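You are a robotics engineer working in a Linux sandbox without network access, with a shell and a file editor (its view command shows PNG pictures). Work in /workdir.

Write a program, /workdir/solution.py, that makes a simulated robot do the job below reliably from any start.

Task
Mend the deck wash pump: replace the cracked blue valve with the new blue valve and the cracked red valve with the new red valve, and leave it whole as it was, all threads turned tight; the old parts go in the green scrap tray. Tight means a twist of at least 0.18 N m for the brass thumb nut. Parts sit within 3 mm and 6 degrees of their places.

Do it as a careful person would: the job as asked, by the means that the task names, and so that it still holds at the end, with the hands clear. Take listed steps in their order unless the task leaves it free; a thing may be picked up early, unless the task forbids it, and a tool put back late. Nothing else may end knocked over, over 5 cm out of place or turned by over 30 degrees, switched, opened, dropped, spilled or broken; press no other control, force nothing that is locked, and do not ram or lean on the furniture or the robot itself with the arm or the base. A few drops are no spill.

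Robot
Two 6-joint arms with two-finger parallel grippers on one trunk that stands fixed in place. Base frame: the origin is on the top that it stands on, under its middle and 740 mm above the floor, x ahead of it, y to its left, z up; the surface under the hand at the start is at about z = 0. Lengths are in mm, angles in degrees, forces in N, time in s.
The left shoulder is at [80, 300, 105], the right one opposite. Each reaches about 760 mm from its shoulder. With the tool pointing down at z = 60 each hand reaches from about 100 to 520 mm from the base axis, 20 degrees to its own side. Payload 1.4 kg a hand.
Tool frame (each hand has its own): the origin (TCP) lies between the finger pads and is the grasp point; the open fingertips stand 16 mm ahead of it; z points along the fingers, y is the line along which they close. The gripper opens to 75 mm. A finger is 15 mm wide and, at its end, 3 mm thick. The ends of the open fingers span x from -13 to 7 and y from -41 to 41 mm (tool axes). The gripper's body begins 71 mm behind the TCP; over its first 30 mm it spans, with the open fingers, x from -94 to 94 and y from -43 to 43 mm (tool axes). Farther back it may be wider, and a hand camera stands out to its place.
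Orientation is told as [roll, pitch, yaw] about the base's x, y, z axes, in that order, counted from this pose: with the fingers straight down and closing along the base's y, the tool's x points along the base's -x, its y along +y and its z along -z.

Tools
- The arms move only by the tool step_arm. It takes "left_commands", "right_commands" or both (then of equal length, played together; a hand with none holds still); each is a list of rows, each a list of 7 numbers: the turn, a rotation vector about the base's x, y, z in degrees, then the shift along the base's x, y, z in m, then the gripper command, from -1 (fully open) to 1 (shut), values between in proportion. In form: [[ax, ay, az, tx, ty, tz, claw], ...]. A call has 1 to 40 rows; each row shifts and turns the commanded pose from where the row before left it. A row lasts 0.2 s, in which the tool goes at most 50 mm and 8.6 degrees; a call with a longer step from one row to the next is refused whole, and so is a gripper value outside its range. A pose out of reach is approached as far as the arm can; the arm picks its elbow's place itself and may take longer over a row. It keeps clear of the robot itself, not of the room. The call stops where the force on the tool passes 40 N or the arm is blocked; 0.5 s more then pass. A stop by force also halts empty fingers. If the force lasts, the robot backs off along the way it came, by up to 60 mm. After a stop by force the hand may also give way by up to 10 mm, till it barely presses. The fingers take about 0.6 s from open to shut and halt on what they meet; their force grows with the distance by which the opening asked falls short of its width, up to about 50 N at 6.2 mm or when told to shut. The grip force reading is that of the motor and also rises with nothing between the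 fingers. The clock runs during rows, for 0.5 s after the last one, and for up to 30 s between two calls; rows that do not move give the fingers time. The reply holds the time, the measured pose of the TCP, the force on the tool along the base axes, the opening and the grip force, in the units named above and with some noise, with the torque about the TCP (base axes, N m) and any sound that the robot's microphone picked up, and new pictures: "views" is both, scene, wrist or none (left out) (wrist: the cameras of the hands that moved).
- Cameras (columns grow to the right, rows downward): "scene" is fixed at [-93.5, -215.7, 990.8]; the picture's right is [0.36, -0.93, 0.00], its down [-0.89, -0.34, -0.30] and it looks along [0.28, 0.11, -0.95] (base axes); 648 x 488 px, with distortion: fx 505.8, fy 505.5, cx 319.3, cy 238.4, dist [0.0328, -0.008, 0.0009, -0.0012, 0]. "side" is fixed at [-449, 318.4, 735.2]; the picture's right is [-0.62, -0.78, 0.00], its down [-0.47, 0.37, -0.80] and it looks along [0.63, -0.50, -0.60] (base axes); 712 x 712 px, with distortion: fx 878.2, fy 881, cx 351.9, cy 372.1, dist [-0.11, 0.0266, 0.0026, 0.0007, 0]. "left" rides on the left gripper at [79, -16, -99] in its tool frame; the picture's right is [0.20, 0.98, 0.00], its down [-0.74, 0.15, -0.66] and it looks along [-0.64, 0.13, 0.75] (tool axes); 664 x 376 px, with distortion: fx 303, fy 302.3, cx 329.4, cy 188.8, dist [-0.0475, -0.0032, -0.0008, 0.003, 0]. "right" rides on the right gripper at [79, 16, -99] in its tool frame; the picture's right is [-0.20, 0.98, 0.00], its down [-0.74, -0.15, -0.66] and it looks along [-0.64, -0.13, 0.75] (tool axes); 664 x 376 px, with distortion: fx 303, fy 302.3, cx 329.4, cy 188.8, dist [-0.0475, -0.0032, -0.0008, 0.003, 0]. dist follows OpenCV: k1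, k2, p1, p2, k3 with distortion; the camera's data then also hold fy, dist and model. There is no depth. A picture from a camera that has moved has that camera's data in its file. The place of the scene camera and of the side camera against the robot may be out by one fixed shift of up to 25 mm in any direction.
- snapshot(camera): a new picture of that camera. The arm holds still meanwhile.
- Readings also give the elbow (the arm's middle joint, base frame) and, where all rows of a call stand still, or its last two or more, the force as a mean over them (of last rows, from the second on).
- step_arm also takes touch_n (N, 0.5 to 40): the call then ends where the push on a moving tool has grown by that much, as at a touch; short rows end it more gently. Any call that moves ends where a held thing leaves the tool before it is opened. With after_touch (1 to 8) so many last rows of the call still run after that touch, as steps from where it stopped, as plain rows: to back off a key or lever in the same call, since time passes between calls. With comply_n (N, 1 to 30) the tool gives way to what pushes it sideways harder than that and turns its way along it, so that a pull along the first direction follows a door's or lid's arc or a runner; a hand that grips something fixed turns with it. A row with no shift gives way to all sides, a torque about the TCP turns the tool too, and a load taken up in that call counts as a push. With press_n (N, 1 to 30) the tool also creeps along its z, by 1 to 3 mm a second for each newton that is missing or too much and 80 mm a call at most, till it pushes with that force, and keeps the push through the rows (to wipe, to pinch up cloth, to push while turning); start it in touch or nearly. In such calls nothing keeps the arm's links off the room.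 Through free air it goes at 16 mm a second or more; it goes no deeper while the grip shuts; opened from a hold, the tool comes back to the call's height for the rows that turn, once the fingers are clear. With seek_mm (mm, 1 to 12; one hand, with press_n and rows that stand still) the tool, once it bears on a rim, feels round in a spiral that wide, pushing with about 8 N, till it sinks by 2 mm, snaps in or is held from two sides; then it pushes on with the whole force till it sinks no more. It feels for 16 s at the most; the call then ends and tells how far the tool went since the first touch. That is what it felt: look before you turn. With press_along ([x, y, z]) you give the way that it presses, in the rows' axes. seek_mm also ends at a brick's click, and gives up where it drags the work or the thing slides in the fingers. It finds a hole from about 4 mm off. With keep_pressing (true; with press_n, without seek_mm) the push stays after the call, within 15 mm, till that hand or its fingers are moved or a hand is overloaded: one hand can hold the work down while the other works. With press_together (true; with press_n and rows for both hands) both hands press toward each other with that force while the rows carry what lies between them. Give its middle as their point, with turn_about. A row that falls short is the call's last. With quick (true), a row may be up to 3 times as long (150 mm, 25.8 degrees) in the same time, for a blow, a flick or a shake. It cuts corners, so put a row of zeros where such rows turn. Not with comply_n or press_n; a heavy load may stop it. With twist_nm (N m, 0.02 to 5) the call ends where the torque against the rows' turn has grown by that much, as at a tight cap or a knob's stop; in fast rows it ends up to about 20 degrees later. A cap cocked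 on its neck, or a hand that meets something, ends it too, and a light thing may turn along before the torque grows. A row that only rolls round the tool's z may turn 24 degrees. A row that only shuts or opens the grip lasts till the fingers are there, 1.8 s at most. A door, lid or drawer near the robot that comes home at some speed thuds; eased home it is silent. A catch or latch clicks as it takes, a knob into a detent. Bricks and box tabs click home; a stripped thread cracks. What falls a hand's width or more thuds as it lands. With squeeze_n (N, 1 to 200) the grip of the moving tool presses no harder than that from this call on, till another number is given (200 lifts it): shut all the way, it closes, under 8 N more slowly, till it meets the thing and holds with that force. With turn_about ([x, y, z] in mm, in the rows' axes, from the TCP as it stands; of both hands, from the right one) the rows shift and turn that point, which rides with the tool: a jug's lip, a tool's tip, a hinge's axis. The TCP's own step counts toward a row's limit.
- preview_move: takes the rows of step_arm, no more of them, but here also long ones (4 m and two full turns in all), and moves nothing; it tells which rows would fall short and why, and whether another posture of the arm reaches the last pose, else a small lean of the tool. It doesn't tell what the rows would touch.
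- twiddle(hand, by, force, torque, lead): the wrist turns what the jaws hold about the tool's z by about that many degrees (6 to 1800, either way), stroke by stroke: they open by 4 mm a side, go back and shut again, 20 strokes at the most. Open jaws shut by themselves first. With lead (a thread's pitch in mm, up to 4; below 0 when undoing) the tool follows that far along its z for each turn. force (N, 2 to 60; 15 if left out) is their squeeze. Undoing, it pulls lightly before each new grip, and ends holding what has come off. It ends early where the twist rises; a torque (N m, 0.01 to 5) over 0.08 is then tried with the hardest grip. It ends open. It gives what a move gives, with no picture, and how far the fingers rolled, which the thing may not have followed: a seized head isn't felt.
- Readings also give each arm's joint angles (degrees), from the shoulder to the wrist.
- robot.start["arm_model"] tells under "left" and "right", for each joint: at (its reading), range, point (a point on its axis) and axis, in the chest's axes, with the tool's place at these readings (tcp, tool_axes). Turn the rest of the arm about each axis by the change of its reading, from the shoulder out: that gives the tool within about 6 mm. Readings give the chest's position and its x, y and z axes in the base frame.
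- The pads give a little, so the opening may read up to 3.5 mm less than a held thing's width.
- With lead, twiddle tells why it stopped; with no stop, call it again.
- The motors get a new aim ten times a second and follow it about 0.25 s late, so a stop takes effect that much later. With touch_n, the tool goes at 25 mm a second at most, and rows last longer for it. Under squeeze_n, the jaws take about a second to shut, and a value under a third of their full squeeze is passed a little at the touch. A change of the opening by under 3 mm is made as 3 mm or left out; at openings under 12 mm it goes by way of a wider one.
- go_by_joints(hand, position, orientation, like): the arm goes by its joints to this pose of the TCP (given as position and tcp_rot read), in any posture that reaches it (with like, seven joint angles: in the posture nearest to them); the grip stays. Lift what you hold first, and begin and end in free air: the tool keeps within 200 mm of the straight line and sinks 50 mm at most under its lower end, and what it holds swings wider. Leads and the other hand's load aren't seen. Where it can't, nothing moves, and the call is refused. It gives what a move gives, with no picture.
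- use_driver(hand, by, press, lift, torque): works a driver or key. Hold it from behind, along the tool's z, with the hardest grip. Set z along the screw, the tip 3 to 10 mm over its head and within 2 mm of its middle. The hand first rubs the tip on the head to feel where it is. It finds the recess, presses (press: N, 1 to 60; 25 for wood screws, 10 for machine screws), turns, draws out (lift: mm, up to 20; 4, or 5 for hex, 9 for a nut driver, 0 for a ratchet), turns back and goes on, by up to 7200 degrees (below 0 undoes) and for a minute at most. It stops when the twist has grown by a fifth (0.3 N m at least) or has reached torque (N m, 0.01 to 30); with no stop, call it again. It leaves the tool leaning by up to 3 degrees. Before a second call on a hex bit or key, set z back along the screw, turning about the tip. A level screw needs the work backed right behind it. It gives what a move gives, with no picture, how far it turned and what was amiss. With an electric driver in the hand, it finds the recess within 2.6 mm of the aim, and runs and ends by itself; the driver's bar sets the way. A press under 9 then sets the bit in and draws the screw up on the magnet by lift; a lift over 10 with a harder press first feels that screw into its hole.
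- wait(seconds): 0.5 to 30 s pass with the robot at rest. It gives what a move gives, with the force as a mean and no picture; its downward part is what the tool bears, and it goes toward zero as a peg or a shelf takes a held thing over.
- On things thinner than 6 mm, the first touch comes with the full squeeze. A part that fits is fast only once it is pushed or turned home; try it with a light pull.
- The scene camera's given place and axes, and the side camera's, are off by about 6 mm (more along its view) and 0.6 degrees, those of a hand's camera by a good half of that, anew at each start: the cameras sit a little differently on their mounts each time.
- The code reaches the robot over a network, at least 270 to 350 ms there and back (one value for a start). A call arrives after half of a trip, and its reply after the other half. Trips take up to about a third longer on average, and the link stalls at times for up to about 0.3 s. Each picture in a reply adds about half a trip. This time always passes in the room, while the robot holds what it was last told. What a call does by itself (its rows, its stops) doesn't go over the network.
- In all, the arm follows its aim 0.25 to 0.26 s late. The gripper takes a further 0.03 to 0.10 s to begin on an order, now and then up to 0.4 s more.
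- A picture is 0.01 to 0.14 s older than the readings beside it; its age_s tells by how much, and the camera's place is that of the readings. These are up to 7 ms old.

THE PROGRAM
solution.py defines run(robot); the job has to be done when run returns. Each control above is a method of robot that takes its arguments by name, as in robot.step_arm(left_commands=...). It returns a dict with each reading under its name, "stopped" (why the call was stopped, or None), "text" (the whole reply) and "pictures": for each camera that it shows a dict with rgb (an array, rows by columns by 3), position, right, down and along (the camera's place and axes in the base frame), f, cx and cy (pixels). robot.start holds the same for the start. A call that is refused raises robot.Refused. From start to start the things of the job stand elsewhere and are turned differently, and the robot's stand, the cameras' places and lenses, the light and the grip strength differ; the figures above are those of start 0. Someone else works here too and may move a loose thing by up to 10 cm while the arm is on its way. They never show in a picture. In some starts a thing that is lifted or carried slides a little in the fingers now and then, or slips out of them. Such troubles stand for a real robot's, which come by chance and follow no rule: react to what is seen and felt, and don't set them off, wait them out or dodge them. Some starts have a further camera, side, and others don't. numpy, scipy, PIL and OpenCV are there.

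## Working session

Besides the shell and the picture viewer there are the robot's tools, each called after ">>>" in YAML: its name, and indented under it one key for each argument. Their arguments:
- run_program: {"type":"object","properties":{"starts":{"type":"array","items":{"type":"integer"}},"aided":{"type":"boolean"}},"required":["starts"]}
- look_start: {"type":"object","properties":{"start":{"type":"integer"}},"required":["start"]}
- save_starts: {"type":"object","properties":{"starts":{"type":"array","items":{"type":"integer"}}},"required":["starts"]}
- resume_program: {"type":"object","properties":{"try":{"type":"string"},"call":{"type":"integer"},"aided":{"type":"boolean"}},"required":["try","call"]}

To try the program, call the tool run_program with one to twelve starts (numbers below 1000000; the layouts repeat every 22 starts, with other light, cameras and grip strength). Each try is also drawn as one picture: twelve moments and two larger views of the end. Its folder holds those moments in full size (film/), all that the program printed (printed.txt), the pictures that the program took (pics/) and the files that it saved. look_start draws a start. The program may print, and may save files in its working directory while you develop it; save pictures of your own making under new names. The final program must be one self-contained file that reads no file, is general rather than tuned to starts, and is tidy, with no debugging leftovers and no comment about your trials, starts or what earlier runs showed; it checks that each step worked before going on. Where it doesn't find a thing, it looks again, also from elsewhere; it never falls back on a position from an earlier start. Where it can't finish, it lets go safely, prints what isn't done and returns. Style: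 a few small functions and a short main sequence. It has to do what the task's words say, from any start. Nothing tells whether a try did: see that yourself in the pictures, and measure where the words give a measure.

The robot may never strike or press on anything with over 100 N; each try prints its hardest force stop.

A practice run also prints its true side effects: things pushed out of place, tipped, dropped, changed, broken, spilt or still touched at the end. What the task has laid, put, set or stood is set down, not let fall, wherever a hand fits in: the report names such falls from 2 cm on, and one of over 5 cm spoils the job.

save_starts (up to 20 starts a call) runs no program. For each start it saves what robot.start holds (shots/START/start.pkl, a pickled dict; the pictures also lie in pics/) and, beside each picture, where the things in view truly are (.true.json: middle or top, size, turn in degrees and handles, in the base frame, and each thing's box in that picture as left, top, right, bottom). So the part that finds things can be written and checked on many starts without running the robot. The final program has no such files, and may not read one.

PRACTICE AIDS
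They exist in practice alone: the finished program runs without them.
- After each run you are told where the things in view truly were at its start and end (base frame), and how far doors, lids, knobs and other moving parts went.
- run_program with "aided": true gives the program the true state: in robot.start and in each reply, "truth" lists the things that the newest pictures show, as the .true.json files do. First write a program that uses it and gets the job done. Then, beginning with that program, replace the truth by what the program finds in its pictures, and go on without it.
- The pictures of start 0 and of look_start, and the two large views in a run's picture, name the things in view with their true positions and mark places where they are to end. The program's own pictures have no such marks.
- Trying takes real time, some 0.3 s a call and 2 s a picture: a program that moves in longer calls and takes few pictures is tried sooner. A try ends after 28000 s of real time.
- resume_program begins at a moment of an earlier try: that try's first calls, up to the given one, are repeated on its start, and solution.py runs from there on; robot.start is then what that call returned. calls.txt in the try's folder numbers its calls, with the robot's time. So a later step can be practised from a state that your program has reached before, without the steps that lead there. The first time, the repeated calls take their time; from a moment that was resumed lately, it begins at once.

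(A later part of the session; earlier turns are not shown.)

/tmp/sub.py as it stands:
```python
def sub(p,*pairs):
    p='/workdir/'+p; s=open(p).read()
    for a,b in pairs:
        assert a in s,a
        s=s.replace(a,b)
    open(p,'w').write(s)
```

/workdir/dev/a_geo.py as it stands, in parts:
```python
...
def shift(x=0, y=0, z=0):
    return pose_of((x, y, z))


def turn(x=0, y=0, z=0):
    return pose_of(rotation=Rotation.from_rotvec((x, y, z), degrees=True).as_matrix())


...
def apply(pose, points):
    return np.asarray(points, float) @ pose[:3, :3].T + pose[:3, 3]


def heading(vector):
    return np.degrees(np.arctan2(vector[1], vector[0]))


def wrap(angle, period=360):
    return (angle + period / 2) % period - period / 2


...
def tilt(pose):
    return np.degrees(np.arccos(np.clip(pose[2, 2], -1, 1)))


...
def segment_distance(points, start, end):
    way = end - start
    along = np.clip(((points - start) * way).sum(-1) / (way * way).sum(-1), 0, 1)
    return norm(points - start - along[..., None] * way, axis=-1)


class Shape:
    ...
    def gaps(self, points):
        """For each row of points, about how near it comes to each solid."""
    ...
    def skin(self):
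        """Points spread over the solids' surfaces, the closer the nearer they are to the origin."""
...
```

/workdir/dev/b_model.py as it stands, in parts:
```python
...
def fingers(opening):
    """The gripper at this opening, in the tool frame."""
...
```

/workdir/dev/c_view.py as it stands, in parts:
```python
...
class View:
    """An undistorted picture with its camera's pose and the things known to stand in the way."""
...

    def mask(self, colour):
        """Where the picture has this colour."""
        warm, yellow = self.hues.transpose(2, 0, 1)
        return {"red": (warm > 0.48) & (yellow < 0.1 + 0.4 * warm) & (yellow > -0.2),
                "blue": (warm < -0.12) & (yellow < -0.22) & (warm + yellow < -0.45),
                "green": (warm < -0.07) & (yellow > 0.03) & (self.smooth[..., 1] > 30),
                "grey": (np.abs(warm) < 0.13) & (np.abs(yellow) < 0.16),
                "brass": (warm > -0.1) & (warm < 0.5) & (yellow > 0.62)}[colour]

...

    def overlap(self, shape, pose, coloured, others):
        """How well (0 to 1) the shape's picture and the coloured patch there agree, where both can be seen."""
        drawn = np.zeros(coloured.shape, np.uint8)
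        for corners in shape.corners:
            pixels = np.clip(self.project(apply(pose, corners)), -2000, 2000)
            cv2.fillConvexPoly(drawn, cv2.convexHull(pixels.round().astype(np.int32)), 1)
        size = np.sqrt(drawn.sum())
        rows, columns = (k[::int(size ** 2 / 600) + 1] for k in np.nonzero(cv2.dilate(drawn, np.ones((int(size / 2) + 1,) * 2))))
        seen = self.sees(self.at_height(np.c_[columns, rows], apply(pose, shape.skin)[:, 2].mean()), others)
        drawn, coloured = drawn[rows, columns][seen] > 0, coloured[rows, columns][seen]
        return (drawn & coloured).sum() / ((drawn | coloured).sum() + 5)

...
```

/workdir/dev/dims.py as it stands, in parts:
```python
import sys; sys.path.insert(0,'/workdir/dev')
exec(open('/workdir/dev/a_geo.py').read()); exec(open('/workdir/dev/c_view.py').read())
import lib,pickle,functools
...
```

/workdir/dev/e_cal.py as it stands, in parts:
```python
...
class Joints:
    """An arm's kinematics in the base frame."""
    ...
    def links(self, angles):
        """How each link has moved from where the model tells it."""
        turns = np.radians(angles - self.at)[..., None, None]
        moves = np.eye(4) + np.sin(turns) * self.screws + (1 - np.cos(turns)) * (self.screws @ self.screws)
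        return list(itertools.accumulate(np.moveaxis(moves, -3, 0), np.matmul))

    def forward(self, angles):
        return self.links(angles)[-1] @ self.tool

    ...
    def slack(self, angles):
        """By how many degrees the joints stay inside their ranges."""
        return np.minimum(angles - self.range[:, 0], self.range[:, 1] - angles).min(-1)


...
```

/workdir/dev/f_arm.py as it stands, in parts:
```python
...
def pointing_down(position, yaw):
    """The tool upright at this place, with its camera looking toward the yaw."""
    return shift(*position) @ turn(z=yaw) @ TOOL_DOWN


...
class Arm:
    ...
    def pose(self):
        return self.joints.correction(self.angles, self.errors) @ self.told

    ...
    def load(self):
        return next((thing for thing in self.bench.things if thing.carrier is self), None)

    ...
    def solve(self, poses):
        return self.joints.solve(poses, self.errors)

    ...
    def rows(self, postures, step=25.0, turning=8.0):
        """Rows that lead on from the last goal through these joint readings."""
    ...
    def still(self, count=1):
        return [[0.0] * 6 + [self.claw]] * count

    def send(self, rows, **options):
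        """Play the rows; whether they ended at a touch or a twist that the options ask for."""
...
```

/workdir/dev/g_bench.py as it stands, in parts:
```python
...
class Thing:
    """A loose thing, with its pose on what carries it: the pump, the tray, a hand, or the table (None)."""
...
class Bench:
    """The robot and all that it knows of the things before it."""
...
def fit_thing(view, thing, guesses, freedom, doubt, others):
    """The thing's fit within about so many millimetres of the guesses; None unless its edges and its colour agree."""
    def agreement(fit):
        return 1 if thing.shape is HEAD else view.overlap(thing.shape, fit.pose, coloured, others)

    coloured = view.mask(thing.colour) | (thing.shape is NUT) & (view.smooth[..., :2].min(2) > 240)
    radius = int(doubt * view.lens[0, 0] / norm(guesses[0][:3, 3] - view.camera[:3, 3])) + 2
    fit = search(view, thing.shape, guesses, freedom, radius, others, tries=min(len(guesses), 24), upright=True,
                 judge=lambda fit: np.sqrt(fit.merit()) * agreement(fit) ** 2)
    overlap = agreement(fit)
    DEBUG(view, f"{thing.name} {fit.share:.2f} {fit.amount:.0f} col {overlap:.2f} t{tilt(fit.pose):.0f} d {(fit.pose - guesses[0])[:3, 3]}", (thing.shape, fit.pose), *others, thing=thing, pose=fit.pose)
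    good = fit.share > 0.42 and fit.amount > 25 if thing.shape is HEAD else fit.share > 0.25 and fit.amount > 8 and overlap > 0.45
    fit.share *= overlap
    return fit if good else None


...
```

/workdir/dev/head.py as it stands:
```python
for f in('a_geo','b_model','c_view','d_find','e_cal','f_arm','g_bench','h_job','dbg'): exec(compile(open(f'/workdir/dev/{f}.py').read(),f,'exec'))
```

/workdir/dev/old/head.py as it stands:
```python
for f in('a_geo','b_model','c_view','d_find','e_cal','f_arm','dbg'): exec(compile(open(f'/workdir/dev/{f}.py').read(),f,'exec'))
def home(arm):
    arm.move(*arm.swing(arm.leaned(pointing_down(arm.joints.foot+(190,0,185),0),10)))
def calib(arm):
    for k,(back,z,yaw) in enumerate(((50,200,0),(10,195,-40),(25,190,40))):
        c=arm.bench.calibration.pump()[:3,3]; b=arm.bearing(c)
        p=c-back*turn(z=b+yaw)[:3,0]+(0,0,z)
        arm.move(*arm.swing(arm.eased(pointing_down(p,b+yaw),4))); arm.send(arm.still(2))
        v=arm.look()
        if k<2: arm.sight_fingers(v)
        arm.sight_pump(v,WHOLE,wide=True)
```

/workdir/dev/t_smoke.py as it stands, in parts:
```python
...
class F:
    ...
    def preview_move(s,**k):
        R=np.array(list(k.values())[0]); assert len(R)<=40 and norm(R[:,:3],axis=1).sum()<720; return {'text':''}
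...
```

View /workdir/view/m.png

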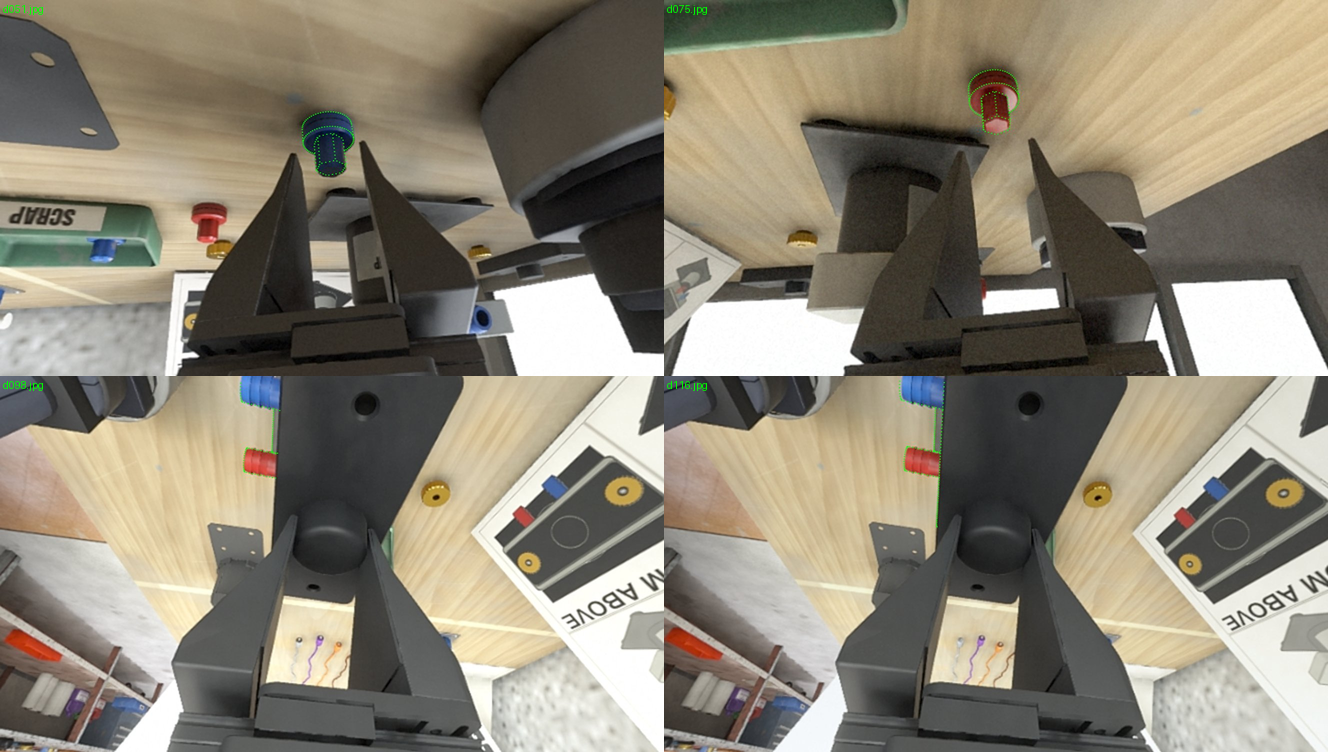

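```bash
cd /workdir; cat dev/replay.py dev/t_fit.py dev/t_smoke.py dev/sub.py; ls cases; df -h /workdir | tail -1; du -sh runs
```

```text
"""Replays logged runs through the current code and stores every fit_thing case."""
import os,sys,glob; os.makedirs('/tmp/off',exist_ok=True); os.chdir('/tmp/off'); exec(open('/workdir/dev/head.py').read())
import inspect
DEBUG=lambda *a,**k:None
SH={id(v):k for k,v in list(globals().items()) if isinstance(v,Shape)}
class End(BaseException): pass
class P:
    Refused=KeyError
    def __init__(s,run): s.f=open(glob.glob(f'/workdir/runs/{run}/log.pkl')[0],'rb'); s.start=pickle.load(s.f)[2]; s.n=0
    def __getattr__(s,n):
        def f(**k):
            try: m,_,r=pickle.load(s.f)
            except EOFError: raise End
            s.n+=1
            if m!=n: print('diverged',s.n); raise End
            if n=='snapshot': s.shot=r
            return r
        return f
real=fit_thing; last=[None]
def fit_thing(view,thing,guesses,cov,doubt,others):
    fit=real(view,thing,guesses,cov,doubt,others); who=[f.function for f in inspect.stack()[1:4]]
    cam=list(R.shot['pictures'])[0]; arm=getattr(B,cam)
    if who[0]!='discover' or thing.shape is TRAY or (fit and fit.share>.3) or R.n!=last[0]:
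      last[0]=R.n
      CASES.append(dict(run=run,call=R.n,who=who,name=thing.name,picture=R.shot['pictures'][cam],camera=view.camera,tool=arm.pose,width=arm.reading('grip_width'),guesses=guesses,cov=cov,doubt=doubt,
        others=[(SH[id(s)],p) for s,p in others],fit=fit and fit.pose,share=fit and fit.share,truth=R.shot.get('truth'),pump=B.pump.pose))
    return fit
for run in sys.argv[1:]:
    CASES=[]; R=P(run); B=Bench(R)
    try:
        for s in steps(B): persist(*s)
    except (End,Trouble): pass
    pickle.dump(CASES,open(f'/workdir/cases/{run}.pkl','wb')); print(run,len(CASES),R.n,flush=True)
import os,sys,glob,copy; os.makedirs('/tmp/off',exist_ok=True); os.chdir('/tmp/off'); exec(open('/workdir/dev/head.py').read())
COL=lambda n:'green' if 'tray' in n else 'blue' if 'blue' in n else 'red' if 'red' in n else 'brass' if 'nut' in n else 'grey'
SHP=lambda n:TRAY if 'tray' in n else VALVE if 'valve' in n else NUT if 'nut' in n else HEAD
class Pure(View):
    def contour(self,shape,pose,others):
        out=View.contour(self,shape,pose,others); eye=apply(inv(pose),self.camera[:3,3])
        keep=~shape.hides(2*out[0]-eye,eye,-0.3); return [o[keep] for o in out]
def tint(view,colour,mode):
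    v=copy.copy(view); m=view.mask(colour)
    if colour=='brass': m=m|(view.smooth[...,:2].min(2)>240)
    m=cv2.GaussianBlur(m.astype(np.float32),(0,0),0.8)[...,None]
    if mode==1: v.smooth=np.dstack([view.smooth,m*150])
    if mode==2: v.smooth=np.repeat(m*100,3,2); v.__class__=Pure
    return v
for f in sorted(glob.glob('/workdir/cases/*.pkl')):
    held=None
    for c in pickle.load(open(f,'rb')):
        if not eval(sys.argv[1]): continue
        view=View(c['picture']); view.camera=c['camera']; view.blockers=[(fingers(round(c['width'])),c['tool']),(POLE,np.eye(4))]
        others=[(globals()[n],p) for n,p in c['others']]; g=c['guesses']; sh=SHP(c['name'])
        if c['who'][0]=='sight_load':
            if c['who'][1] in('close_on',) or held is None or held[0]!=c['name']: held=c['name'],inv(c['tool'])@g[0]
            g=[c['tool']@held[1]]
        radius=int(c['doubt']*view.lens[0,0]/norm(g[0][:3,3]-view.camera[:3,3]))+2; line=f"{c['run'][9:]} {c['call']} {c['who'][1][:8]} {c['name'][:12]}"
        for mode in (0,1,2):
            fit=search(tint(view,COL(c['name']),mode),sh,g,c['cov'],radius,others)
            if c['who'][0]=='sight_load': d=(inv(c['tool'])@fit.pose)[:3,3]-held[1][:3,3]
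            else:
                ce=apply(fit.pose,(0,0,12.5)); t=min([t for t in c['truth'] if c['name'] in t['name'] and 'centre' in t],key=lambda t:norm(t['centre']-ce)); d=np.r_[(ce-t['centre'])[:2],wrap(heading(fit.pose[:,0])-t['yaw'],180 if sh is TRAY else 60)]
            line+=f' | {fit.share:.2f} {d.round(1)}'
        print(line)
import os,sys; os.makedirs('/tmp/off',exist_ok=True); os.chdir('/tmp/off'); exec(open('/workdir/dev/head.py').read())
import json,glob
DEBUG=lambda *a,**k:None
class F:
    Refused=KeyError
    def __init__(s,st):
        s.start=st; s.r={k:v for k,v in st.items()}; s.J={h:Joints(st['arm_model'][h],np.array(st['chest position'])) for h in('left','right')}
        s.cmd={h:s.J[h].forward(np.array(st[h+'_joint angles'])[s.J[h].used]) for h in s.J}; s.mount={h:inv(s.cmd[h])@View(st['pictures'][h]).told for h in s.J}; s.twists=0
    def preview_move(s,**k):
        R=np.array(list(k.values())[0]); assert len(R)<=40 and norm(R[:,:3],axis=1).sum()<720; return {'text':''}
    def wait(s,**k): return s.r
    def snapshot(s,camera):
        p=dict(s.start['pictures'][camera])
        if camera in s.J: C=s.cmd[camera]@s.mount[camera]; p.update(position=C[:3,3],right=C[:3,0],down=C[:3,1],along=C[:3,2])
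        return {'pictures':{camera:p}}
    def step_arm(s,**k):
        h='left' if 'left_commands' in k else 'right'; T=s.cmd[h].copy(); R=k[h+'_commands']; assert len(R)<=40
        for w in R:
            assert norm(w[3:6])<=.05 and norm(w[:3])<=(25.8 if k.get('quick') else 8.6); T[:3,:3]=turn(*w[:3])[:3,:3]@T[:3,:3]; T[:3,3]+=np.array(w[3:6])*1000
        s.cmd[h]=T; q=s.J[h].solve([T],np.zeros(15))[0]; assert s.J[h].slack(q)>-1,q
        w=(1-R[-1][6])*37.5
        if w<1: w=CUR[1].grip.width
        s.twists+='twist_nm' in k
        s.r.update({h+'_position':T[:3,3].round(1).tolist(),h+'_tcp_rot':Rotation.from_matrix((T@TOOL_DOWN)[:3,:3]).as_euler('xyz',degrees=True),h+'_joint angles':np.insert(q,2,0),h+'_grip_width':w,
            h+'_ft_force':[0,0,-9*(CUR[0]=='fasten')],h+'_wrist_torque':[0,0,.4],'stopped':'asked' if 'twist_nm' in k and s.twists%9==0 else None,'text':'','time_s':round(s.r['time_s']+.2*len(R)+.9,1)})
        return s.r
sight_fingers=lambda *a:None
sight_pump=lambda arm,view,wide=False:arm.bench.pump.pose
real_fit=fit_thing
def fit_thing(view,thing,guesses,*a): return Fit(guesses[0],share=.6)
def discover(arm,view,thing):
    P=TH.get(thing.name.replace('scrap','green scrap'))
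    if view.sees(P[None,:3,3],arm.bench.scenery(thing))[0]: thing.put(P); return True
    return False
def note_bare_table(b,view):
    seen=view.sees(TABLE,b.scenery(),3)&(norm(TABLE-view.camera[:3,3],axis=1)<430); L=apply(inv(TH['pump leaflet']),TABLE[seen])
    b.bare[seen]=~((np.abs(L[:,0])<210)&(L[:,1]>-97))&(TABLE[seen,1]>-470)
CUR=['']
for s in map(int,sys.argv[1:]):
    st=pickle.load(open(f'/workdir/shots/{s}/start.pkl','rb')); TH={}
    for f in glob.glob(f'/workdir/shots/{s}/pics/*.true.json'):
        for t in json.load(open(f))['things']:
            if 'centre' in t: TH[t['name']]=shift(*t['centre'][:2])@turn(z=t['yaw'])
    find_pump=lambda v:Fit(TH['black pump head'],share=1,amount=1)
    B=Bench(Rec(F(st))); t0=time.time(); line=str(s)
    try:
        for k,x in enumerate(steps(B)):
            CUR[:]=x[0].__name__,x[2] if len(x)>2 else None; persist(*x)
            if 'park' in CUR[0]: line+=f' {x[2].pose[:2,3]}'
    except Trouble as e: line+=f' step {k} {CUR[0]} {e}'
    print(line,B.reply['time_s'],f'{time.time()-t0:.0f}s',flush=True)
def sub(p,*pairs):
    p='/workdir/'+p; s=open(p).read()
    for a,b in pairs:
        assert a in s,a
        s=s.replace(a,b)
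    open(p,'w').write(s)
017_start1.pkl
017_start10.pkl
017_start3.pkl
017_start5.pkl
017_start7.pkl
017_start9.pkl
/dev/vda        252G  4.8G   77G   6% /
2.0G	runs
```

```bash
cd /workdir; mkdir -p dev/old3 cases/old; cp dev/[a-h]_*.py dev/dbg.py dev/old3/; mv cases/017* cases/old/; python - <<'E'
import sys; sys.path.insert(0,'dev')
from sub import sub
sub('dev/replay.py',("for run in sys.argv[1:]:","""ra=Arm.approach
def approach(self,goals,costs,least,opening,target):
    i,l=ra(self,goals,costs,least,opening,target); q=self.solve([shift(z=z)@goals[i] for z in range(0,l+1,5)]); g=self.gaps(q,opening,target).min(0)
    print(' ',R.n,target.name,'lean',round(180-tilt(goals[i])),'gap',g[1:-6].min().round(1),g[1:-6].argmin(),'own',g[-6:].round(0),flush=True); return i,l
Arm.approach=approach
for run in sys.argv[1:]:"""))
E
(python dev/replay.py 018_start1 018_start0 > /tmp/r1.txt 2>&1 &  python dev/replay.py 018_start9 018_start3 > /tmp/r2.txt 2>&1; wait); cat /tmp/r2.txt /tmp/r1.txt | grep -E "new|018|Err" | cut -c1-120 | awk '!s[$2$3$6$8]++' | head -50
```

```text
  173 new blue valve lean 12 gap 43.8 4 own [61. 37. 50. 45. 39. 55.]
  186 new blue valve lean 12 gap 3.9 0 own [185. 156.  98.  82.  78.  81.]
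  224 new red valve lean 24 gap 5.0 0 own [58. 38. 51. 47. 36. 52.]
  237 new red valve lean 12 gap 2.0 0 own [90. 66. 79. 42. 24. 40.]
  252 new red valve lean 12 gap 3.0 0 own [146. 117.  93.  82.  79.  81.]
018_start9 90 526
  186 new blue valve lean 12 gap 48.3 0 own [30.  7. 20. 48. 51. 67.]
  198 new blue valve lean 12 gap 5.0 0 own [170. 140.  99.  77.  72.  71.]
  225 new blue valve lean 12 gap 4.7 0 own [166. 137.  96.  83.  79.  81.]
  236 new blue valve lean 12 gap 4.6 0 own [170. 141. 100.  77.  72.  72.]
  254 new blue valve lean 24 gap 4.8 0 own [156. 128. 109.  84.  79.  70.]
  267 new blue valve lean 24 gap 4.5 0 own [145. 117. 103.  75.  65.  67.]
  295 new blue valve lean 24 gap 4.7 0 own [146. 118. 103.  76.  65.  68.]
  334 new red valve lean 12 gap 17.0 0 own [46. 21. 34. 58. 70. 86.]
  346 new red valve lean 12 gap 4.2 0 own [130. 100.  80.  69.  62.  61.]
  373 new red valve lean 12 gap 4.7 0 own [126.  97.  85.  72.  68.  69.]
  425 new red valve lean 12 gap 1.3 0 own [127.  98.  81.  67.  62.  61.]
  462 new red valve lean 12 gap 6.1 0 own [131. 101.  80.  68.  62.  61.]
018_start3 101 482
  178 new blue valve lean 24 gap 19.7 0 own [75. 51. 64. 29. 24. 39.]
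  192 new blue valve lean 24 gap 25.4 0 own [38. 18. 31. 22. 20. 25.]
  207 new blue valve lean 24 gap 2.2 0 own [162. 134. 103.  95.  83.  98.]
  250 new red valve lean 12 gap 14.5 0 own [74. 49. 62. 54. 58. 74.]
  262 new red valve lean 12 gap 4.3 0 own [148. 118.  94.  95.  85.  99.]
018_start1 73 443
  178 new blue valve lean 12 gap 35.9 22 own [63. 44. 57. 37. 22. 28.]
  190 new blue valve lean 12 gap 3.6 0 own [170. 140.  96. 125. 113. 129.]
  225 new red valve lean 12 gap 15.0 3 own [74. 48. 61. 19. 18. 22.]
018_start0 44 246
```

```bash
cd /workdir; cat > dev/x_prev.py <<'E'
def x_run(robot):
    b=Bench(robot); arm=b.right; b.calibration.values[:]=0; b.calibration.values[30:]=0,2000,0
    arm.opening=30; arm.send(arm.rows(np.linspace(arm.angles,arm.TUCKED+np.eye(6)[0]*60,8)[1:],35)+arm.still(4))
    rng=np.random.default_rng(int(robot.start['right_position'][0]*10)); out=[]; t0=time.time()
    while len(out)<500:
        P=[]
        for _ in range(200):
            c,r=((0,0),rng.uniform(62,130)) if rng.random()<.5 else ((60,-300),rng.uniform(70,190)); a=rng.uniform(0,6.29); p=np.array(c)+r*np.array([np.cos(a),np.sin(a)])
            if p[0]<-120 or p[1]>40 or p[1]<-380: continue
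            P.append(pointing_down((*p,23),rng.uniform(0,360))@turn(y=-rng.uniform(-36,48))@turn(x=rng.uniform(-30,30))@shift(z=-8))
        q=arm.solve(P); q2=arm.solve([shift(z=40)@p for p in P]); ok=(arm.joints.slack(q)>2)&(arm.joints.slack(q2)>2); q,q2=q[ok],q2[ok]
        g=arm.gaps(q); ok=(g[:,0]>5)&(g[:,-6:].min(1)>-12)&(g[:,-6:].min(1)<32)
        for a,a2,gg in zip(q[ok],q2[ok],g[ok]):
            goal=arm.goal; rows=arm.rows(np.vstack([np.r_[a[0],arm.TUCKED[1:5],a[5]],a2,a]),999,999); arm.goal=goal
            try: t=robot.preview_move(right_commands=rows)['text']
            except robot.Refused as e: continue
            out.append((a,gg[-6:],t))
    pickle.dump((robot.start['arm_model'],out),open('prev.pkl','wb')); print(len(out),sum('fall short' in o[2] for o in out),time.time()-t0)
E
cat > solution.py <<'E'
exec(open('/workdir/dev/head.py').read()); exec(open('/workdir/dev/x_prev.py').read())
def run(robot):
    x_run(robot)
E
```

```text
(no output)
```

>>> run_program:
  starts: [0,1]
  aided: true

```text
start 0: the program ran to its end; ended at 203 s after 522 calls; force stops 0; side effects: none; picture: runs/019_start0/film.png
truly, at the start (base frame, mm): deck wash pump middle [199.0, -50.0, 65.0], turned -107.0 degrees; new blue valve middle [1.0, -126.0, 13.0], turned -89.0 degrees; new red valve middle [63.0, -74.0, 13.0], turned -58.0 degrees; black pump head middle [201.0, -50.0, 120.0], turned -107.0 degrees; brass thumb nut middle [218.0, 5.0, 130.0], turned -107.0 degrees; brass thumb nut middle [184.0, -106.0, 130.0], turned -107.0 degrees; green scrap tray top [241.0, -246.0, 4.0], turned 109.0 degrees; green scrap tray middle [241.0, -246.0, 13.0], turned -71.0 degrees; pump leaflet middle [467.0, -85.0, 133.0], turned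 -75.0 degrees; brown plug middle [342.0, -523.0, 7.0], turned 0.0 degrees; purple plug middle [256.0, -523.0, 7.0], turned 0.0 degrees; orange plug middle [299.0, -547.0, 7.0], turned 0.0 degrees; grey plug middle [213.0, -547.0, 7.0], turned 0.0 degrees
truly, at the end (base frame, mm): deck wash pump middle [199.0, -50.0, 65.0], turned -107.0 degrees; new blue valve middle [1.0, -126.0, 13.0], turned -89.0 degrees; new red valve middle [63.0, -74.0, 13.0], turned -58.0 degrees; black pump head middle [201.0, -50.0, 120.0], turned -107.0 degrees; brass thumb nut middle [218.0, 5.0, 130.0], turned -107.0 degrees; brass thumb nut middle [184.0, -106.0, 130.0], turned -107.0 degrees; green scrap tray top [241.0, -246.0, 4.0], turned 109.0 degrees; green scrap tray middle [241.0, -246.0, 13.0], turned -71.0 degrees; pump leaflet middle [467.0, -85.0, 133.0], turned -75.0 degrees; purple plug middle [256.0, -523.0, 7.0], turned 0.0 degrees; grey plug middle [213.0, -547.0, 7.0], turned 0.0 degrees
521 268 316.1071901321411

start 1: the program ran to its end; ended at 171 s after 504 calls; force stops 0; side effects: none; picture: runs/019_start1/film.png
truly, at the start (base frame, mm): deck wash pump middle [164.0, -21.0, 65.0], turned -89.0 degrees; new blue valve middle [55.0, -108.0, 13.0], turned -88.0 degrees; new red valve middle [166.0, -163.0, 13.0], turned -82.0 degrees; black pump head middle [166.0, -21.0, 120.0], turned -89.0 degrees; brass thumb nut middle [165.0, 37.0, 130.0], turned -89.0 degrees; brass thumb nut middle [168.0, -79.0, 130.0], turned -89.0 degrees; green scrap tray top [203.0, -257.0, 4.0], turned 86.0 degrees; green scrap tray middle [203.0, -257.0, 13.0], turned -94.0 degrees; brown plug middle [342.0, -523.0, 7.0], turned 0.0 degrees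; purple plug middle [256.0, -523.0, 7.0], turned 0.0 degrees; orange plug middle [299.0, -547.0, 7.0], turned 0.0 degrees; pump leaflet middle [497.0, -9.0, 133.0], turned -94.0 degrees; grey plug middle [213.0, -547.0, 7.0], turned 0.0 degrees
truly, at the end (base frame, mm): deck wash pump middle [164.0, -21.0, 65.0], turned -89.0 degrees; new blue valve middle [55.0, -108.0, 13.0], turned -88.0 degrees; new red valve middle [166.0, -163.0, 13.0], turned -82.0 degrees; black pump head middle [166.0, -21.0, 120.0], turned -89.0 degrees; brass thumb nut middle [165.0, 37.0, 130.0], turned -89.0 degrees; brass thumb nut middle [168.0, -79.0, 130.0], turned -89.0 degrees; green scrap tray top [203.0, -257.0, 4.0], turned 86.0 degrees; green scrap tray middle [203.0, -257.0, 13.0], turned -94.0 degrees; pump leaflet middle [497.0, -9.0, 133.0], turned -94.0 degrees; purple plug middle [256.0, -523.0, 7.0], turned 0.0 degrees; grey plug middle [213.0, -547.0, 7.0], turned 0.0 degrees
503 253 291.2053406238556
```

```bash
cd /workdir; cat > dev/t_prev.py <<'E'
import os,sys,re; os.makedirs('/tmp/off',exist_ok=True); os.chdir('/tmp/off'); exec(open('/workdir/dev/head.py').read())
D=[]
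for s in (0,1):
    m,o=pickle.load(open(f'/workdir/runs/019_start{s}/prev.pkl','rb')); D+=o
print(Counter(re.sub(r'[\d.]+','N',d[2])[:150] for d in D).most_common(4))
J=Joints(m['right'],np.array([0,0,105.])); Q=np.array([d[0] for d in D]); G=np.array([d[1] for d in D]); bad=np.array(['fall short' in d[2] for d in D]); T=J.forward(Q)
pole=T[:,1,3]>-140
pole=norm(T[:,:2,3],axis=1)<norm(T[:,:2,3]-(60,-300),axis=1)*.8
for nm,k in (('pole',pole),('foot',~pole)):
    g=G[k].min(1); print(nm,[(lo,f'{bad[k][(g>=lo)&(g<lo+5)].mean():.2f}',((g>=lo)&(g<lo+5)).sum()) for lo in range(-12,32,5)])
    print(' by part',[(j,[f'{bad[k][(G[k].argmin(1)==j)&(g>=lo)&(g<lo+11)].mean():.2f}' for lo in (-12,-1,10,21)],(G[k].argmin(1)==j).sum()) for j in range(6) if (G[k].argmin(1)==j).sum()>5])
pickle.dump((T,Q,bad,pole,[d[2] for d in D],m),open('/workdir/cases/prev.dat','wb'))
E
python dev/t_prev.py 2>/dev/null | sed 's/np.int64//g'
```

```text
[('every row is in reach', 503), ("right hand would fall short: row N, N (row N: the arm would meet the robot's body; short by N mm and N degrees; no clear posture reaches the last pose", 154), ("right hand would fall short: row N (row N: the arm would meet the robot's body; short by N mm and N degrees; no clear posture reaches the last pose fr", 126), ('right hand would fall short: row N (row N: joint N at its end (N is at the shoulder); short by N mm and N degrees; another posture of the arm reaches ', 68)]
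pole [(-12, '0.75', (88)), (-7, '0.70', (93)), (-2, '0.64', (78)), (3, '0.25', (76)), (8, '0.26', (57)), (13, '0.24', (50)), (18, '0.25', (119)), (23, '0.23', (30)), (28, '0.20', (10))]
 by part [(1, ['0.86', '0.33', '0.50', '0.50'], (22)), (3, ['1.00', '0.40', '0.13', '0.13'], (220)), (4, ['0.53', '0.38', '0.15', '0.20'], (237)), (5, ['0.82', '0.48', '0.56', '0.36'], (119))]
foot [(-12, '0.87', (45)), (-7, '0.76', (59)), (-2, '0.75', (48)), (3, '0.60', (48)), (8, '0.60', (42)), (13, '0.60', (45)), (18, '0.46', (61)), (23, '0.41', (44)), (28, '0.26', (31))]
 by part [(0, ['1.00', '0.50', '0.75', 'nan'], (9)), (1, ['0.81', '0.65', '0.55', '0.37'], (299)), (2, ['0.71', '0.69', '0.44', '0.36'], (69)), (3, ['nan', '0.60', '0.50', '0.00'], (17)), (4, ['1.00', '0.75', '0.50', '0.40'], (14)), (5, ['1.00', '1.00', '0.71', '0.50'], (15))]
```

```bash
cd /workdir; cat > dev/t_prev2.py <<'E'
import os,sys,re; os.makedirs('/tmp/off',exist_ok=True); os.chdir('/tmp/off'); exec(open('/workdir/dev/head.py').read())
T,Q,bad,pole,tx,m=pickle.load(open('/workdir/cases/prev.dat','rb')); J=Joints(m['right'],np.array([0,0,105.]))
body=np.array(["body" in t and "(row 1:" not in t for t in tx]); ok=~bad|body; T,Q,bad,pole=T[ok],Q[ok],bad[ok],pole[ok]; print(len(T),bad.mean(), J.points)
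L=J.links(Q); parts={'fing':fingers(30).skin[fingers(30).skin[:,2]>-47],'body':fingers(30).skin[fingers(30).skin[:,2]<=-47],'wrist':WRIST.skin[WRIST.skin[:,0]<50],'cam':WRIST.skin[WRIST.skin[:,0]>50]}
sh,el=(L[1][:,None,:3]@np.r_[J.points[k],1] for k in (1,2)); F={}
for n,s in parts.items():
    P=s@T[:,:3,:3].transpose(0,2,1)+T[:,None,:3,3]
    F[n+'-foot']=segment_distance(P,J.foot,J.foot+90*UP).min(-1); F[n+'-sh']=norm(P-sh,axis=-1).min(-1); F[n+'-upper']=segment_distance(P,sh,el).min(-1)
    for k,g in enumerate(POLE.gaps(P)): F[f'{n}-pole{k}']=g
for nm,k in (('pole',pole),('foot',~pole)):
    print(nm,k.sum(),bad[k].mean()); left=k.copy()
    for it in range(5):
        best=max(((bad[left&(f<t)].sum()-2*(~bad[left&(f<t)]).sum(),n,t) for n,f in F.items() for t in range(-5,130)))
        _,n,t=best; sel=left&(F[n]<t); print('  ',n,t,'catches',bad[sel].sum(),'of',sel.sum()); left&=~sel
    print('   left bad',bad[left].sum(),'of',left.sum())
print({n:np.percentile(f[~bad],[0,1,3]).round(0).tolist() for n,f in F.items()})
E
python dev/t_prev2.py
```

```text
821 0.3873325213154689 [[  60.  -300.    64.1]
 [  80.  -299.9  105. ]
 [ 191.1 -299.5  344.5]
 [ 441.9 -298.5  371.5]
 [ 481.4 -298.3  297.5]
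 [ 441.9 -298.3  262.2]]
pole 546 0.38644688644688646
   fing-pole0 7 catches 82 of 82
   wrist-pole2 23 catches 31 of 34
   cam-pole2 1 catches 8 of 8
   cam-foot 64 catches 8 of 8
   body-pole2 0 catches 4 of 4
   left bad 78 of 410
foot 275 0.3890909090909091
   wrist-foot 84 catches 17 of 19
   wrist-pole2 25 catches 12 of 12
   cam-foot 63 catches 12 of 13
   fing-foot 62 catches 7 of 8
   cam-sh 47 catches 3 of 4
   left bad 56 of 219
{'fing-foot': [60.0, 68.0, 87.0], 'fing-sh': [61.0, 70.0, 81.0], 'fing-upper': [61.0, 70.0, 81.0], 'fing-pole0': [7.0, 9.0, 11.0], 'fing-pole1': [10.0, 17.0, 21.0], 'fing-pole2': [25.0, 25.0, 27.0], 'body-foot': [53.0, 60.0, 72.0], 'body-sh': [40.0, 47.0, 56.0], 'body-upper': [40.0, 47.0, 56.0], 'body-pole0': [8.0, 13.0, 17.0], 'body-pole1': [-5.0, -4.0, -1.0], 'body-pole2': [1.0, 4.0, 12.0], 'wrist-foot': [73.0, 86.0, 98.0], 'wrist-sh': [49.0, 66.0, 74.0], 'wrist-upper': [49.0, 66.0, 74.0], 'wrist-pole0': [25.0, 26.0, 34.0], 'wrist-pole1': [8.0, 17.0, 23.0], 'wrist-pole2': [-2.0, 25.0, 25.0], 'cam-foot': [57.0, 64.0, 74.0], 'cam-sh': [40.0, 48.0, 57.0], 'cam-upper': [27.0, 37.0, 46.0], 'cam-pole0': [12.0, 28.0, 40.0], 'cam-pole1': [-5.0, 4.0, 17.0], 'cam-pole2': [1.0, 5.0, 13.0]}
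```

```bash
cd /workdir; python - <<'E'
import sys; sys.path.insert(0,'dev')
from sub import sub
sub('dev/t_prev2.py',("for nm,k in (('pole'","""w4,w5=(L[k-1][:,None,:3]@np.r_[J.points[k],1] for k in (3,4))
for n,P in (('w4',w4),('w5',w5),('fore',el+(w4-el)*np.linspace(0,1,12)[:,None]),('upper',sh+(el-sh)*np.linspace(0,1,12)[:,None])):
    F[n+'-pole']=np.minimum(segment_distance(P,np.zeros(3),105*UP),segment_distance(P,105*UP,np.array([-190,0,700.]))).min(-1)
    F[n+'-sh']=norm(P-sh,axis=-1).min(-1)
for n,s in parts.items():
    P=s@T[:,:3,:3].transpose(0,2,1)+T[:,None,:3,3]; F[n+'-fore']=segment_distance(P,el,w4).min(-1); F[n+'-w']=segment_distance(P,w4,w5).min(-1); F[n+'-z']=P[...,2].min(-1)
for j in range(6): F[f'q{j+1}']=Q[:,j]; F[f'-q{j+1}']=-Q[:,j]
for nm,k in (('all',pole|True),('pole'"""),("range(-5,130)","range(-180,180)"),("range(5):","range(9):"),("print({n","0 and print({n"))
E
python dev/t_prev2.py | head -19
```

```text
821 0.3873325213154689 [[  60.  -300.    64.1]
 [  80.  -299.9  105. ]
 [ 191.1 -299.5  344.5]
 [ 441.9 -298.5  371.5]
 [ 481.4 -298.3  297.5]
 [ 441.9 -298.3  262.2]]
all 821 0.3873325213154689
   fing-pole0 7 catches 82 of 82
   fore-pole 75 catches 58 of 58
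   cam-foot 63 catches 21 of 22
   wrist-foot 84 catches 17 of 19
   w5-pole 76 catches 29 of 37
   cam-pole2 1 catches 8 of 8
   fing-foot 62 catches 7 of 8
   body-pole2 0 catches 5 of 5
   wrist-upper 63 catches 1 of 1
   left bad 90 of 581
pole 546 0.38644688644688646
   fing-pole0 7 catches 82 of 82
```

```bash
cd /workdir; cat > dev/t_case.py <<'E'
"""t_case.py 'filter' [glob]: re-fits the stored cases; prints stats by group (and single lines with V=1)."""
import os,sys,glob,types; os.makedirs('/tmp/off',exist_ok=True); os.chdir('/tmp/off'); exec(open('/workdir/dev/head.py').read())
COL=lambda n:'green' if 'tray' in n else 'blue' if 'blue' in n else 'red' if 'red' in n else 'brass' if 'nut' in n else 'grey'
KIND=lambda n:TRAY_KIND if 'tray' in n else VALVE_KIND if 'valve' in n else NUT_KIND if 'nut' in n else HEAD_KIND
if os.environ.get('X'): exec(os.environ['X'])
TX=[None]; keepD=DEBUG
def DEBUG(view,text,*a,**k):
    TX[0]=text,k['pose']
    if os.environ.get('D'): keepD(view,text,*a,**k)
S={}
for f in sorted(glob.glob('/workdir/cases/'+(sys.argv[2] if len(sys.argv)>2 else '*')+'.pkl')):
    for c in pickle.load(open(f,'rb')):
        g=c['guesses']; z=g[0][2,3]
        if not eval(sys.argv[1]): continue
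        view=View(c['picture']); view.camera=c['camera']; view.blockers=[(fingers(round(c['width'])),c['tool']),(POLE,np.eye(4))]
        th=Thing(c['name'],KIND(c['name']),COL(c['name'])); others=[(globals()[n],p) for n,p in c['others']]
        if th.shape is VALVE and abs(z-90)<2 and c['who'][0]=='sight': g=[shift(z=SEAT_FLOOR-z)@p for p in g]
        fit=fit_thing(view,th,g,c['cov'],c['doubt'],others); w=TX[0][0][len(th.name):].split(); pose=TX[0][1]; ce=apply(pose,(0,0,th.height/2))
        t=[t for t in c['truth'] or [] if th.name in t['name'] and 'centre' in t]; pu=[t for t in c['truth'] or [] if t['name']=='deck wash pump' and 'centre' in t]
        if not t: continue
        t=min(t,key=lambda t:norm(t['centre']-ce)); e=np.r_[(ce-t['centre'])[:2],wrap(heading(pose[:,0])-t['yaw'],60)]
        if z>80 and pu: e[:2]=(apply(inv(c['pump']),ce)-apply(inv(shift(*pu[0]['centre'])@turn(z=pu[0]['yaw'])@shift(y=2.5)),t['centre']))[:2]
        row=[fit is not None,float(w[0]),float(w[1]),float(w[3]),*e]; S.setdefault((c['who'][0],th.name.replace(' blue','').replace(' red',''),'high' if z>80 else 'low'),[]).append(row)
        if os.environ.get('V') and eval(os.environ['V']): print(c['run'][9:],c['call'],c['who'][1][:8],TX[0][0],e.round(1),NPIC[0])
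for k,r in sorted(S.items()):
    r=np.array(r,float); print(k,len(r),'ok',int(r[:,0].sum()),'share',np.percentile(r[:,1],[0,10,50]),'amt',r[:,2].min(),'col',np.percentile(r[:,3],[0,10,50]),'rms',np.sqrt((r[:,4:]**2).mean(0)).round(1))
E
python dev/t_case.py "c['who'][0]=='sight' and 'valve' in c['name'] and z>80"
X="SEAT_FLOOR=90.4" python dev/t_case.py "c['who'][0]=='sight' and 'valve' in c['name'] and z>80"
python - <<'E'
import pickle,cv2,numpy as np
for c in pickle.load(open('/workdir/cases/018_start3.pkl','rb')):
    if c['call']==216: im=c['picture']['rgb']; print(im[118:146:3,316:346:4].reshape(10,-1)); break
E
```

```text
('sight', 'cracked valve', 'high') 24 ok 23 share [0.22 0.37 0.46] amt 10.0 col [0.63 0.66 0.72] rms [0.5 0.4 4.4]
('sight', 'new valve', 'high') 32 ok 22 share [0.31 0.34 0.41] amt 9.0 col [0.37 0.39 0.5 ] rms [1.5 0.8 4.4]
('sight', 'cracked valve', 'high') 24 ok 24 share [0.31 0.35 0.4 ] amt 23.0 col [0.62 0.65 0.71] rms [0.9 0.6 5.5]
('sight', 'new valve', 'high') 32 ok 20 share [0.34 0.4  0.46] amt 24.0 col [0.37 0.39 0.47] rms [1.1 0.7 8.5]
[[132 141 161  24  36  65  21  35  68  17  35  69  16  33  66  16  31  59
   54  68  99 173 186 215]
 [164 174 192  23  37  68  23  39  73  18  35  71  17  34  70  15  32  65
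   34  48  80 182 197 228]
 [181 191 208  24  40  73  27  42  76  25  42  80  20  38  74  18  34  67
   28  44  78 178 195 230]
 [186 195 211  30  44  77  32  52  94  29  50  95  29  51  95  27  45  83
   24  43  84 127 147 189]
 [162 172 193  35  53  91  32  50  90 170 187 221 158 174 207  49  65 100
   41  70 129  29  40  57]
 [ 98 110 126  61  78 114 212 225 251 185 200 230 192 206 235 192 207 234
  108 135 191 163 172 175]
 [212 221 223 225 241 255 214 228 249 202 216 242 201 216 242 197 213 241
  106 132 184 152 161 168]
 [212 220 217 145 164 198 226 239 255 212 226 249 206 221 246 196 212 240
  146 166 206 153 161 163]
 [211 219 212 134 145 158 234 246 255 218 231 252 211 226 247 200 212 228
  178 185 186 165 171 167]
 [213 220 212 212 218 211 206 214 208 208 217 219 201 211 214 193 199 195
  179 185 181 163 170 166]]
```

```bash
cd /workdir; python - <<'E'
import sys; sys.path.insert(0,'dev')
from sub import sub
sub('dev/c_view.py',
("""        warm, yellow = self.hues.transpose(2, 0, 1)
        return {""","""        warm, yellow = self.hues.transpose(2, 0, 1)
        return {"glare": (self.smooth.min(2) > 140) & (yellow < 0.12) | (self.smooth[..., :2].min(2) > 240),
                """),
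("    def mask(self, colour):","    @functools.lru_cache(8)\n    def mask(self, colour):"),
("def overlap(self, shape, pose, coloured, others):","def overlap(self, shape, pose, colour, others):"),
("np.zeros(coloured.shape, np.uint8)","np.zeros(self.size[::-1], np.uint8)"),
("""apply(pose, shape.skin)[:, 2].mean()), others)
        drawn, coloured = drawn[rows, columns][seen] > 0, coloured[rows, columns][seen]
        return (drawn & coloured).sum() / ((drawn | coloured).sum() + 5)""",
"""apply(pose, shape.skin)[:, 2].mean() + 3), others)
        drawn, coloured, glare = (image[rows, columns][seen] for image in (drawn > 0, self.mask(colour), self.mask("glare")))
        return (drawn & coloured).sum() / (np.maximum(coloured, drawn * (1 - 0.75 * glare)).sum() + 5)"""))
sub('dev/g_bench.py',
("view.overlap(thing.shape, fit.pose, coloured, others)","view.overlap(thing.shape, fit.pose, thing.colour, others)"),
("""    coloured = view.mask(thing.colour) | (thing.shape is NUT) & (view.smooth[..., :2].min(2) > 240)
""",""))
E
python dev/t_case.py "c['who'][0]!='discover'"; V="th.shape is HEAD and row[1]<.46 or not row[0]" python dev/t_case.py "c['who'][0]=='sight'" | grep -v "^("
```

```text
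('sight', 'cracked valve', 'high') 24 ok 23 share [0.22 0.37 0.46] amt 10.0 col [0.63 0.66 0.73] rms [0.5 0.4 4.4]
('sight', 'cracked valve', 'low') 6 ok 6 share [0.43 0.45 0.49] amt 40.0 col [0.78 0.78 0.81] rms [6.7 6.6 3.2]
('sight', 'new valve', 'high') 32 ok 32 share [0.31 0.34 0.41] amt 9.0 col [0.51 0.52 0.59] rms [1.5 0.8 4.4]
('sight', 'new valve', 'low') 27 ok 25 share [0.01 0.38 0.5 ] amt 1.0 col [0.   0.65 0.84] rms [20.8  7.8  9.3]
('sight', 'pump head', 'high') 14 ok 14 share [0.53 0.55 0.61] amt 90.0 col [1. 1. 1.] rms [0.4 0.6 1.9]
('sight', 'pump head', 'low') 10 ok 8 share [0.38 0.41 0.46] amt 64.0 col [1. 1. 1.] rms [17.   8.5  1.6]
('sight', 'scrap tray', 'low') 7 ok 7 share [0.37 0.41 0.49] amt 46.0 col [0.78 0.8  0.85] rms [6.2 6.5 1.9]
('sight', 'thumb nut', 'high') 4 ok 4 share [0.32 0.35 0.42] amt 23.0 col [0.88 0.88 0.9 ] rms [ 0.3  1.  18.9]
('sight', 'thumb nut', 'low') 19 ok 18 share [0.02 0.34 0.45] amt 1.0 col [0.   0.86 0.89] rms [ 8.9 16.1 10.2]
('sight_load', 'cracked valve', 'high') 8 ok 7 share [0.24 0.26 0.3 ] amt 15.0 col [0.72 0.72 0.78] rms [0.7 0.7 1.9]
('sight_load', 'cracked valve', 'low') 7 ok 5 share [0.22 0.23 0.38] amt 14.0 col [0.71 0.72 0.76] rms [6.  6.2 2. ]
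('sight_load', 'new valve', 'high') 49 ok 43 share [0.17 0.24 0.33] amt 10.0 col [0.73 0.75 0.82] rms [ 1.5  1.2 12. ]
('sight_load', 'pump head', 'high') 20 ok 20 share [0.62 0.63 0.65] amt 99.0 col [1. 1. 1.] rms [1.  0.8 1.4]
('sight_load', 'pump head', 'low') 4 ok 4 share [0.62 0.62 0.64] amt 101.0 col [1. 1. 1.] rms [16.5  7.9  1.9]
('sight_load', 'thumb nut', 'high') 21 ok 19 share [0.15 0.26 0.41] amt 9.0 col [0.76 0.82 0.86] rms [ 1.1  1.6 16. ]
('sight_load', 'thumb nut', 'low') 8 ok 7 share [0.19 0.27 0.39] amt 11.0 col [0.88 0.89 0.9 ] rms [10.   6.9  9.2]
0 230 look_at new red valve 0.01 1 col 0.00 t0 d [ 2.19 19.1   0.  ] [101.9  25.3   7.7] 0
1 196 look_at new blue valve 0.13 11 col 0.18 t0 d [-6.51  2.15  0.  ] [ 14.8  14.5 -28.8] 0
1 282 look_at pump head 0.45 64 col 1.00 t0 d [ 1.52 -0.59 -0.32] [ 4.3  4.2 -0.1] 0
1 286 look_at pump head 0.43 77 col 1.00 t0 d [-0.8  -0.29 -0.16] [ 3.4  3.9 -0.2] 0
1 288 look_at pump head 0.38 75 col 1.00 t0 d [ 0.42 -0.59  0.3 ] [ 4.1  3.4 -0.2] 0
9 210 look_at cracked red valve 0.22 10 col 0.71 t0 d [-0.32  0.22 -0.  ] [ 0.3 -0.4 13.8] 0
9 281 look_at pump head 0.44 81 col 1.00 t0 d [-1.42  0.47 -0.08] [-24.   12.4   1.7] 0
9 283 look_at pump head 0.41 80 col 1.00 t0 d [-0.82 -1.64  0.35] [-24.3  10.7   1.4] 0
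9 380 look_at thumb nut 0.02 1 col 0.00 t0 d [  7.95 -14.62   0.  ] [-15.6  64.2  20.1] 0
```

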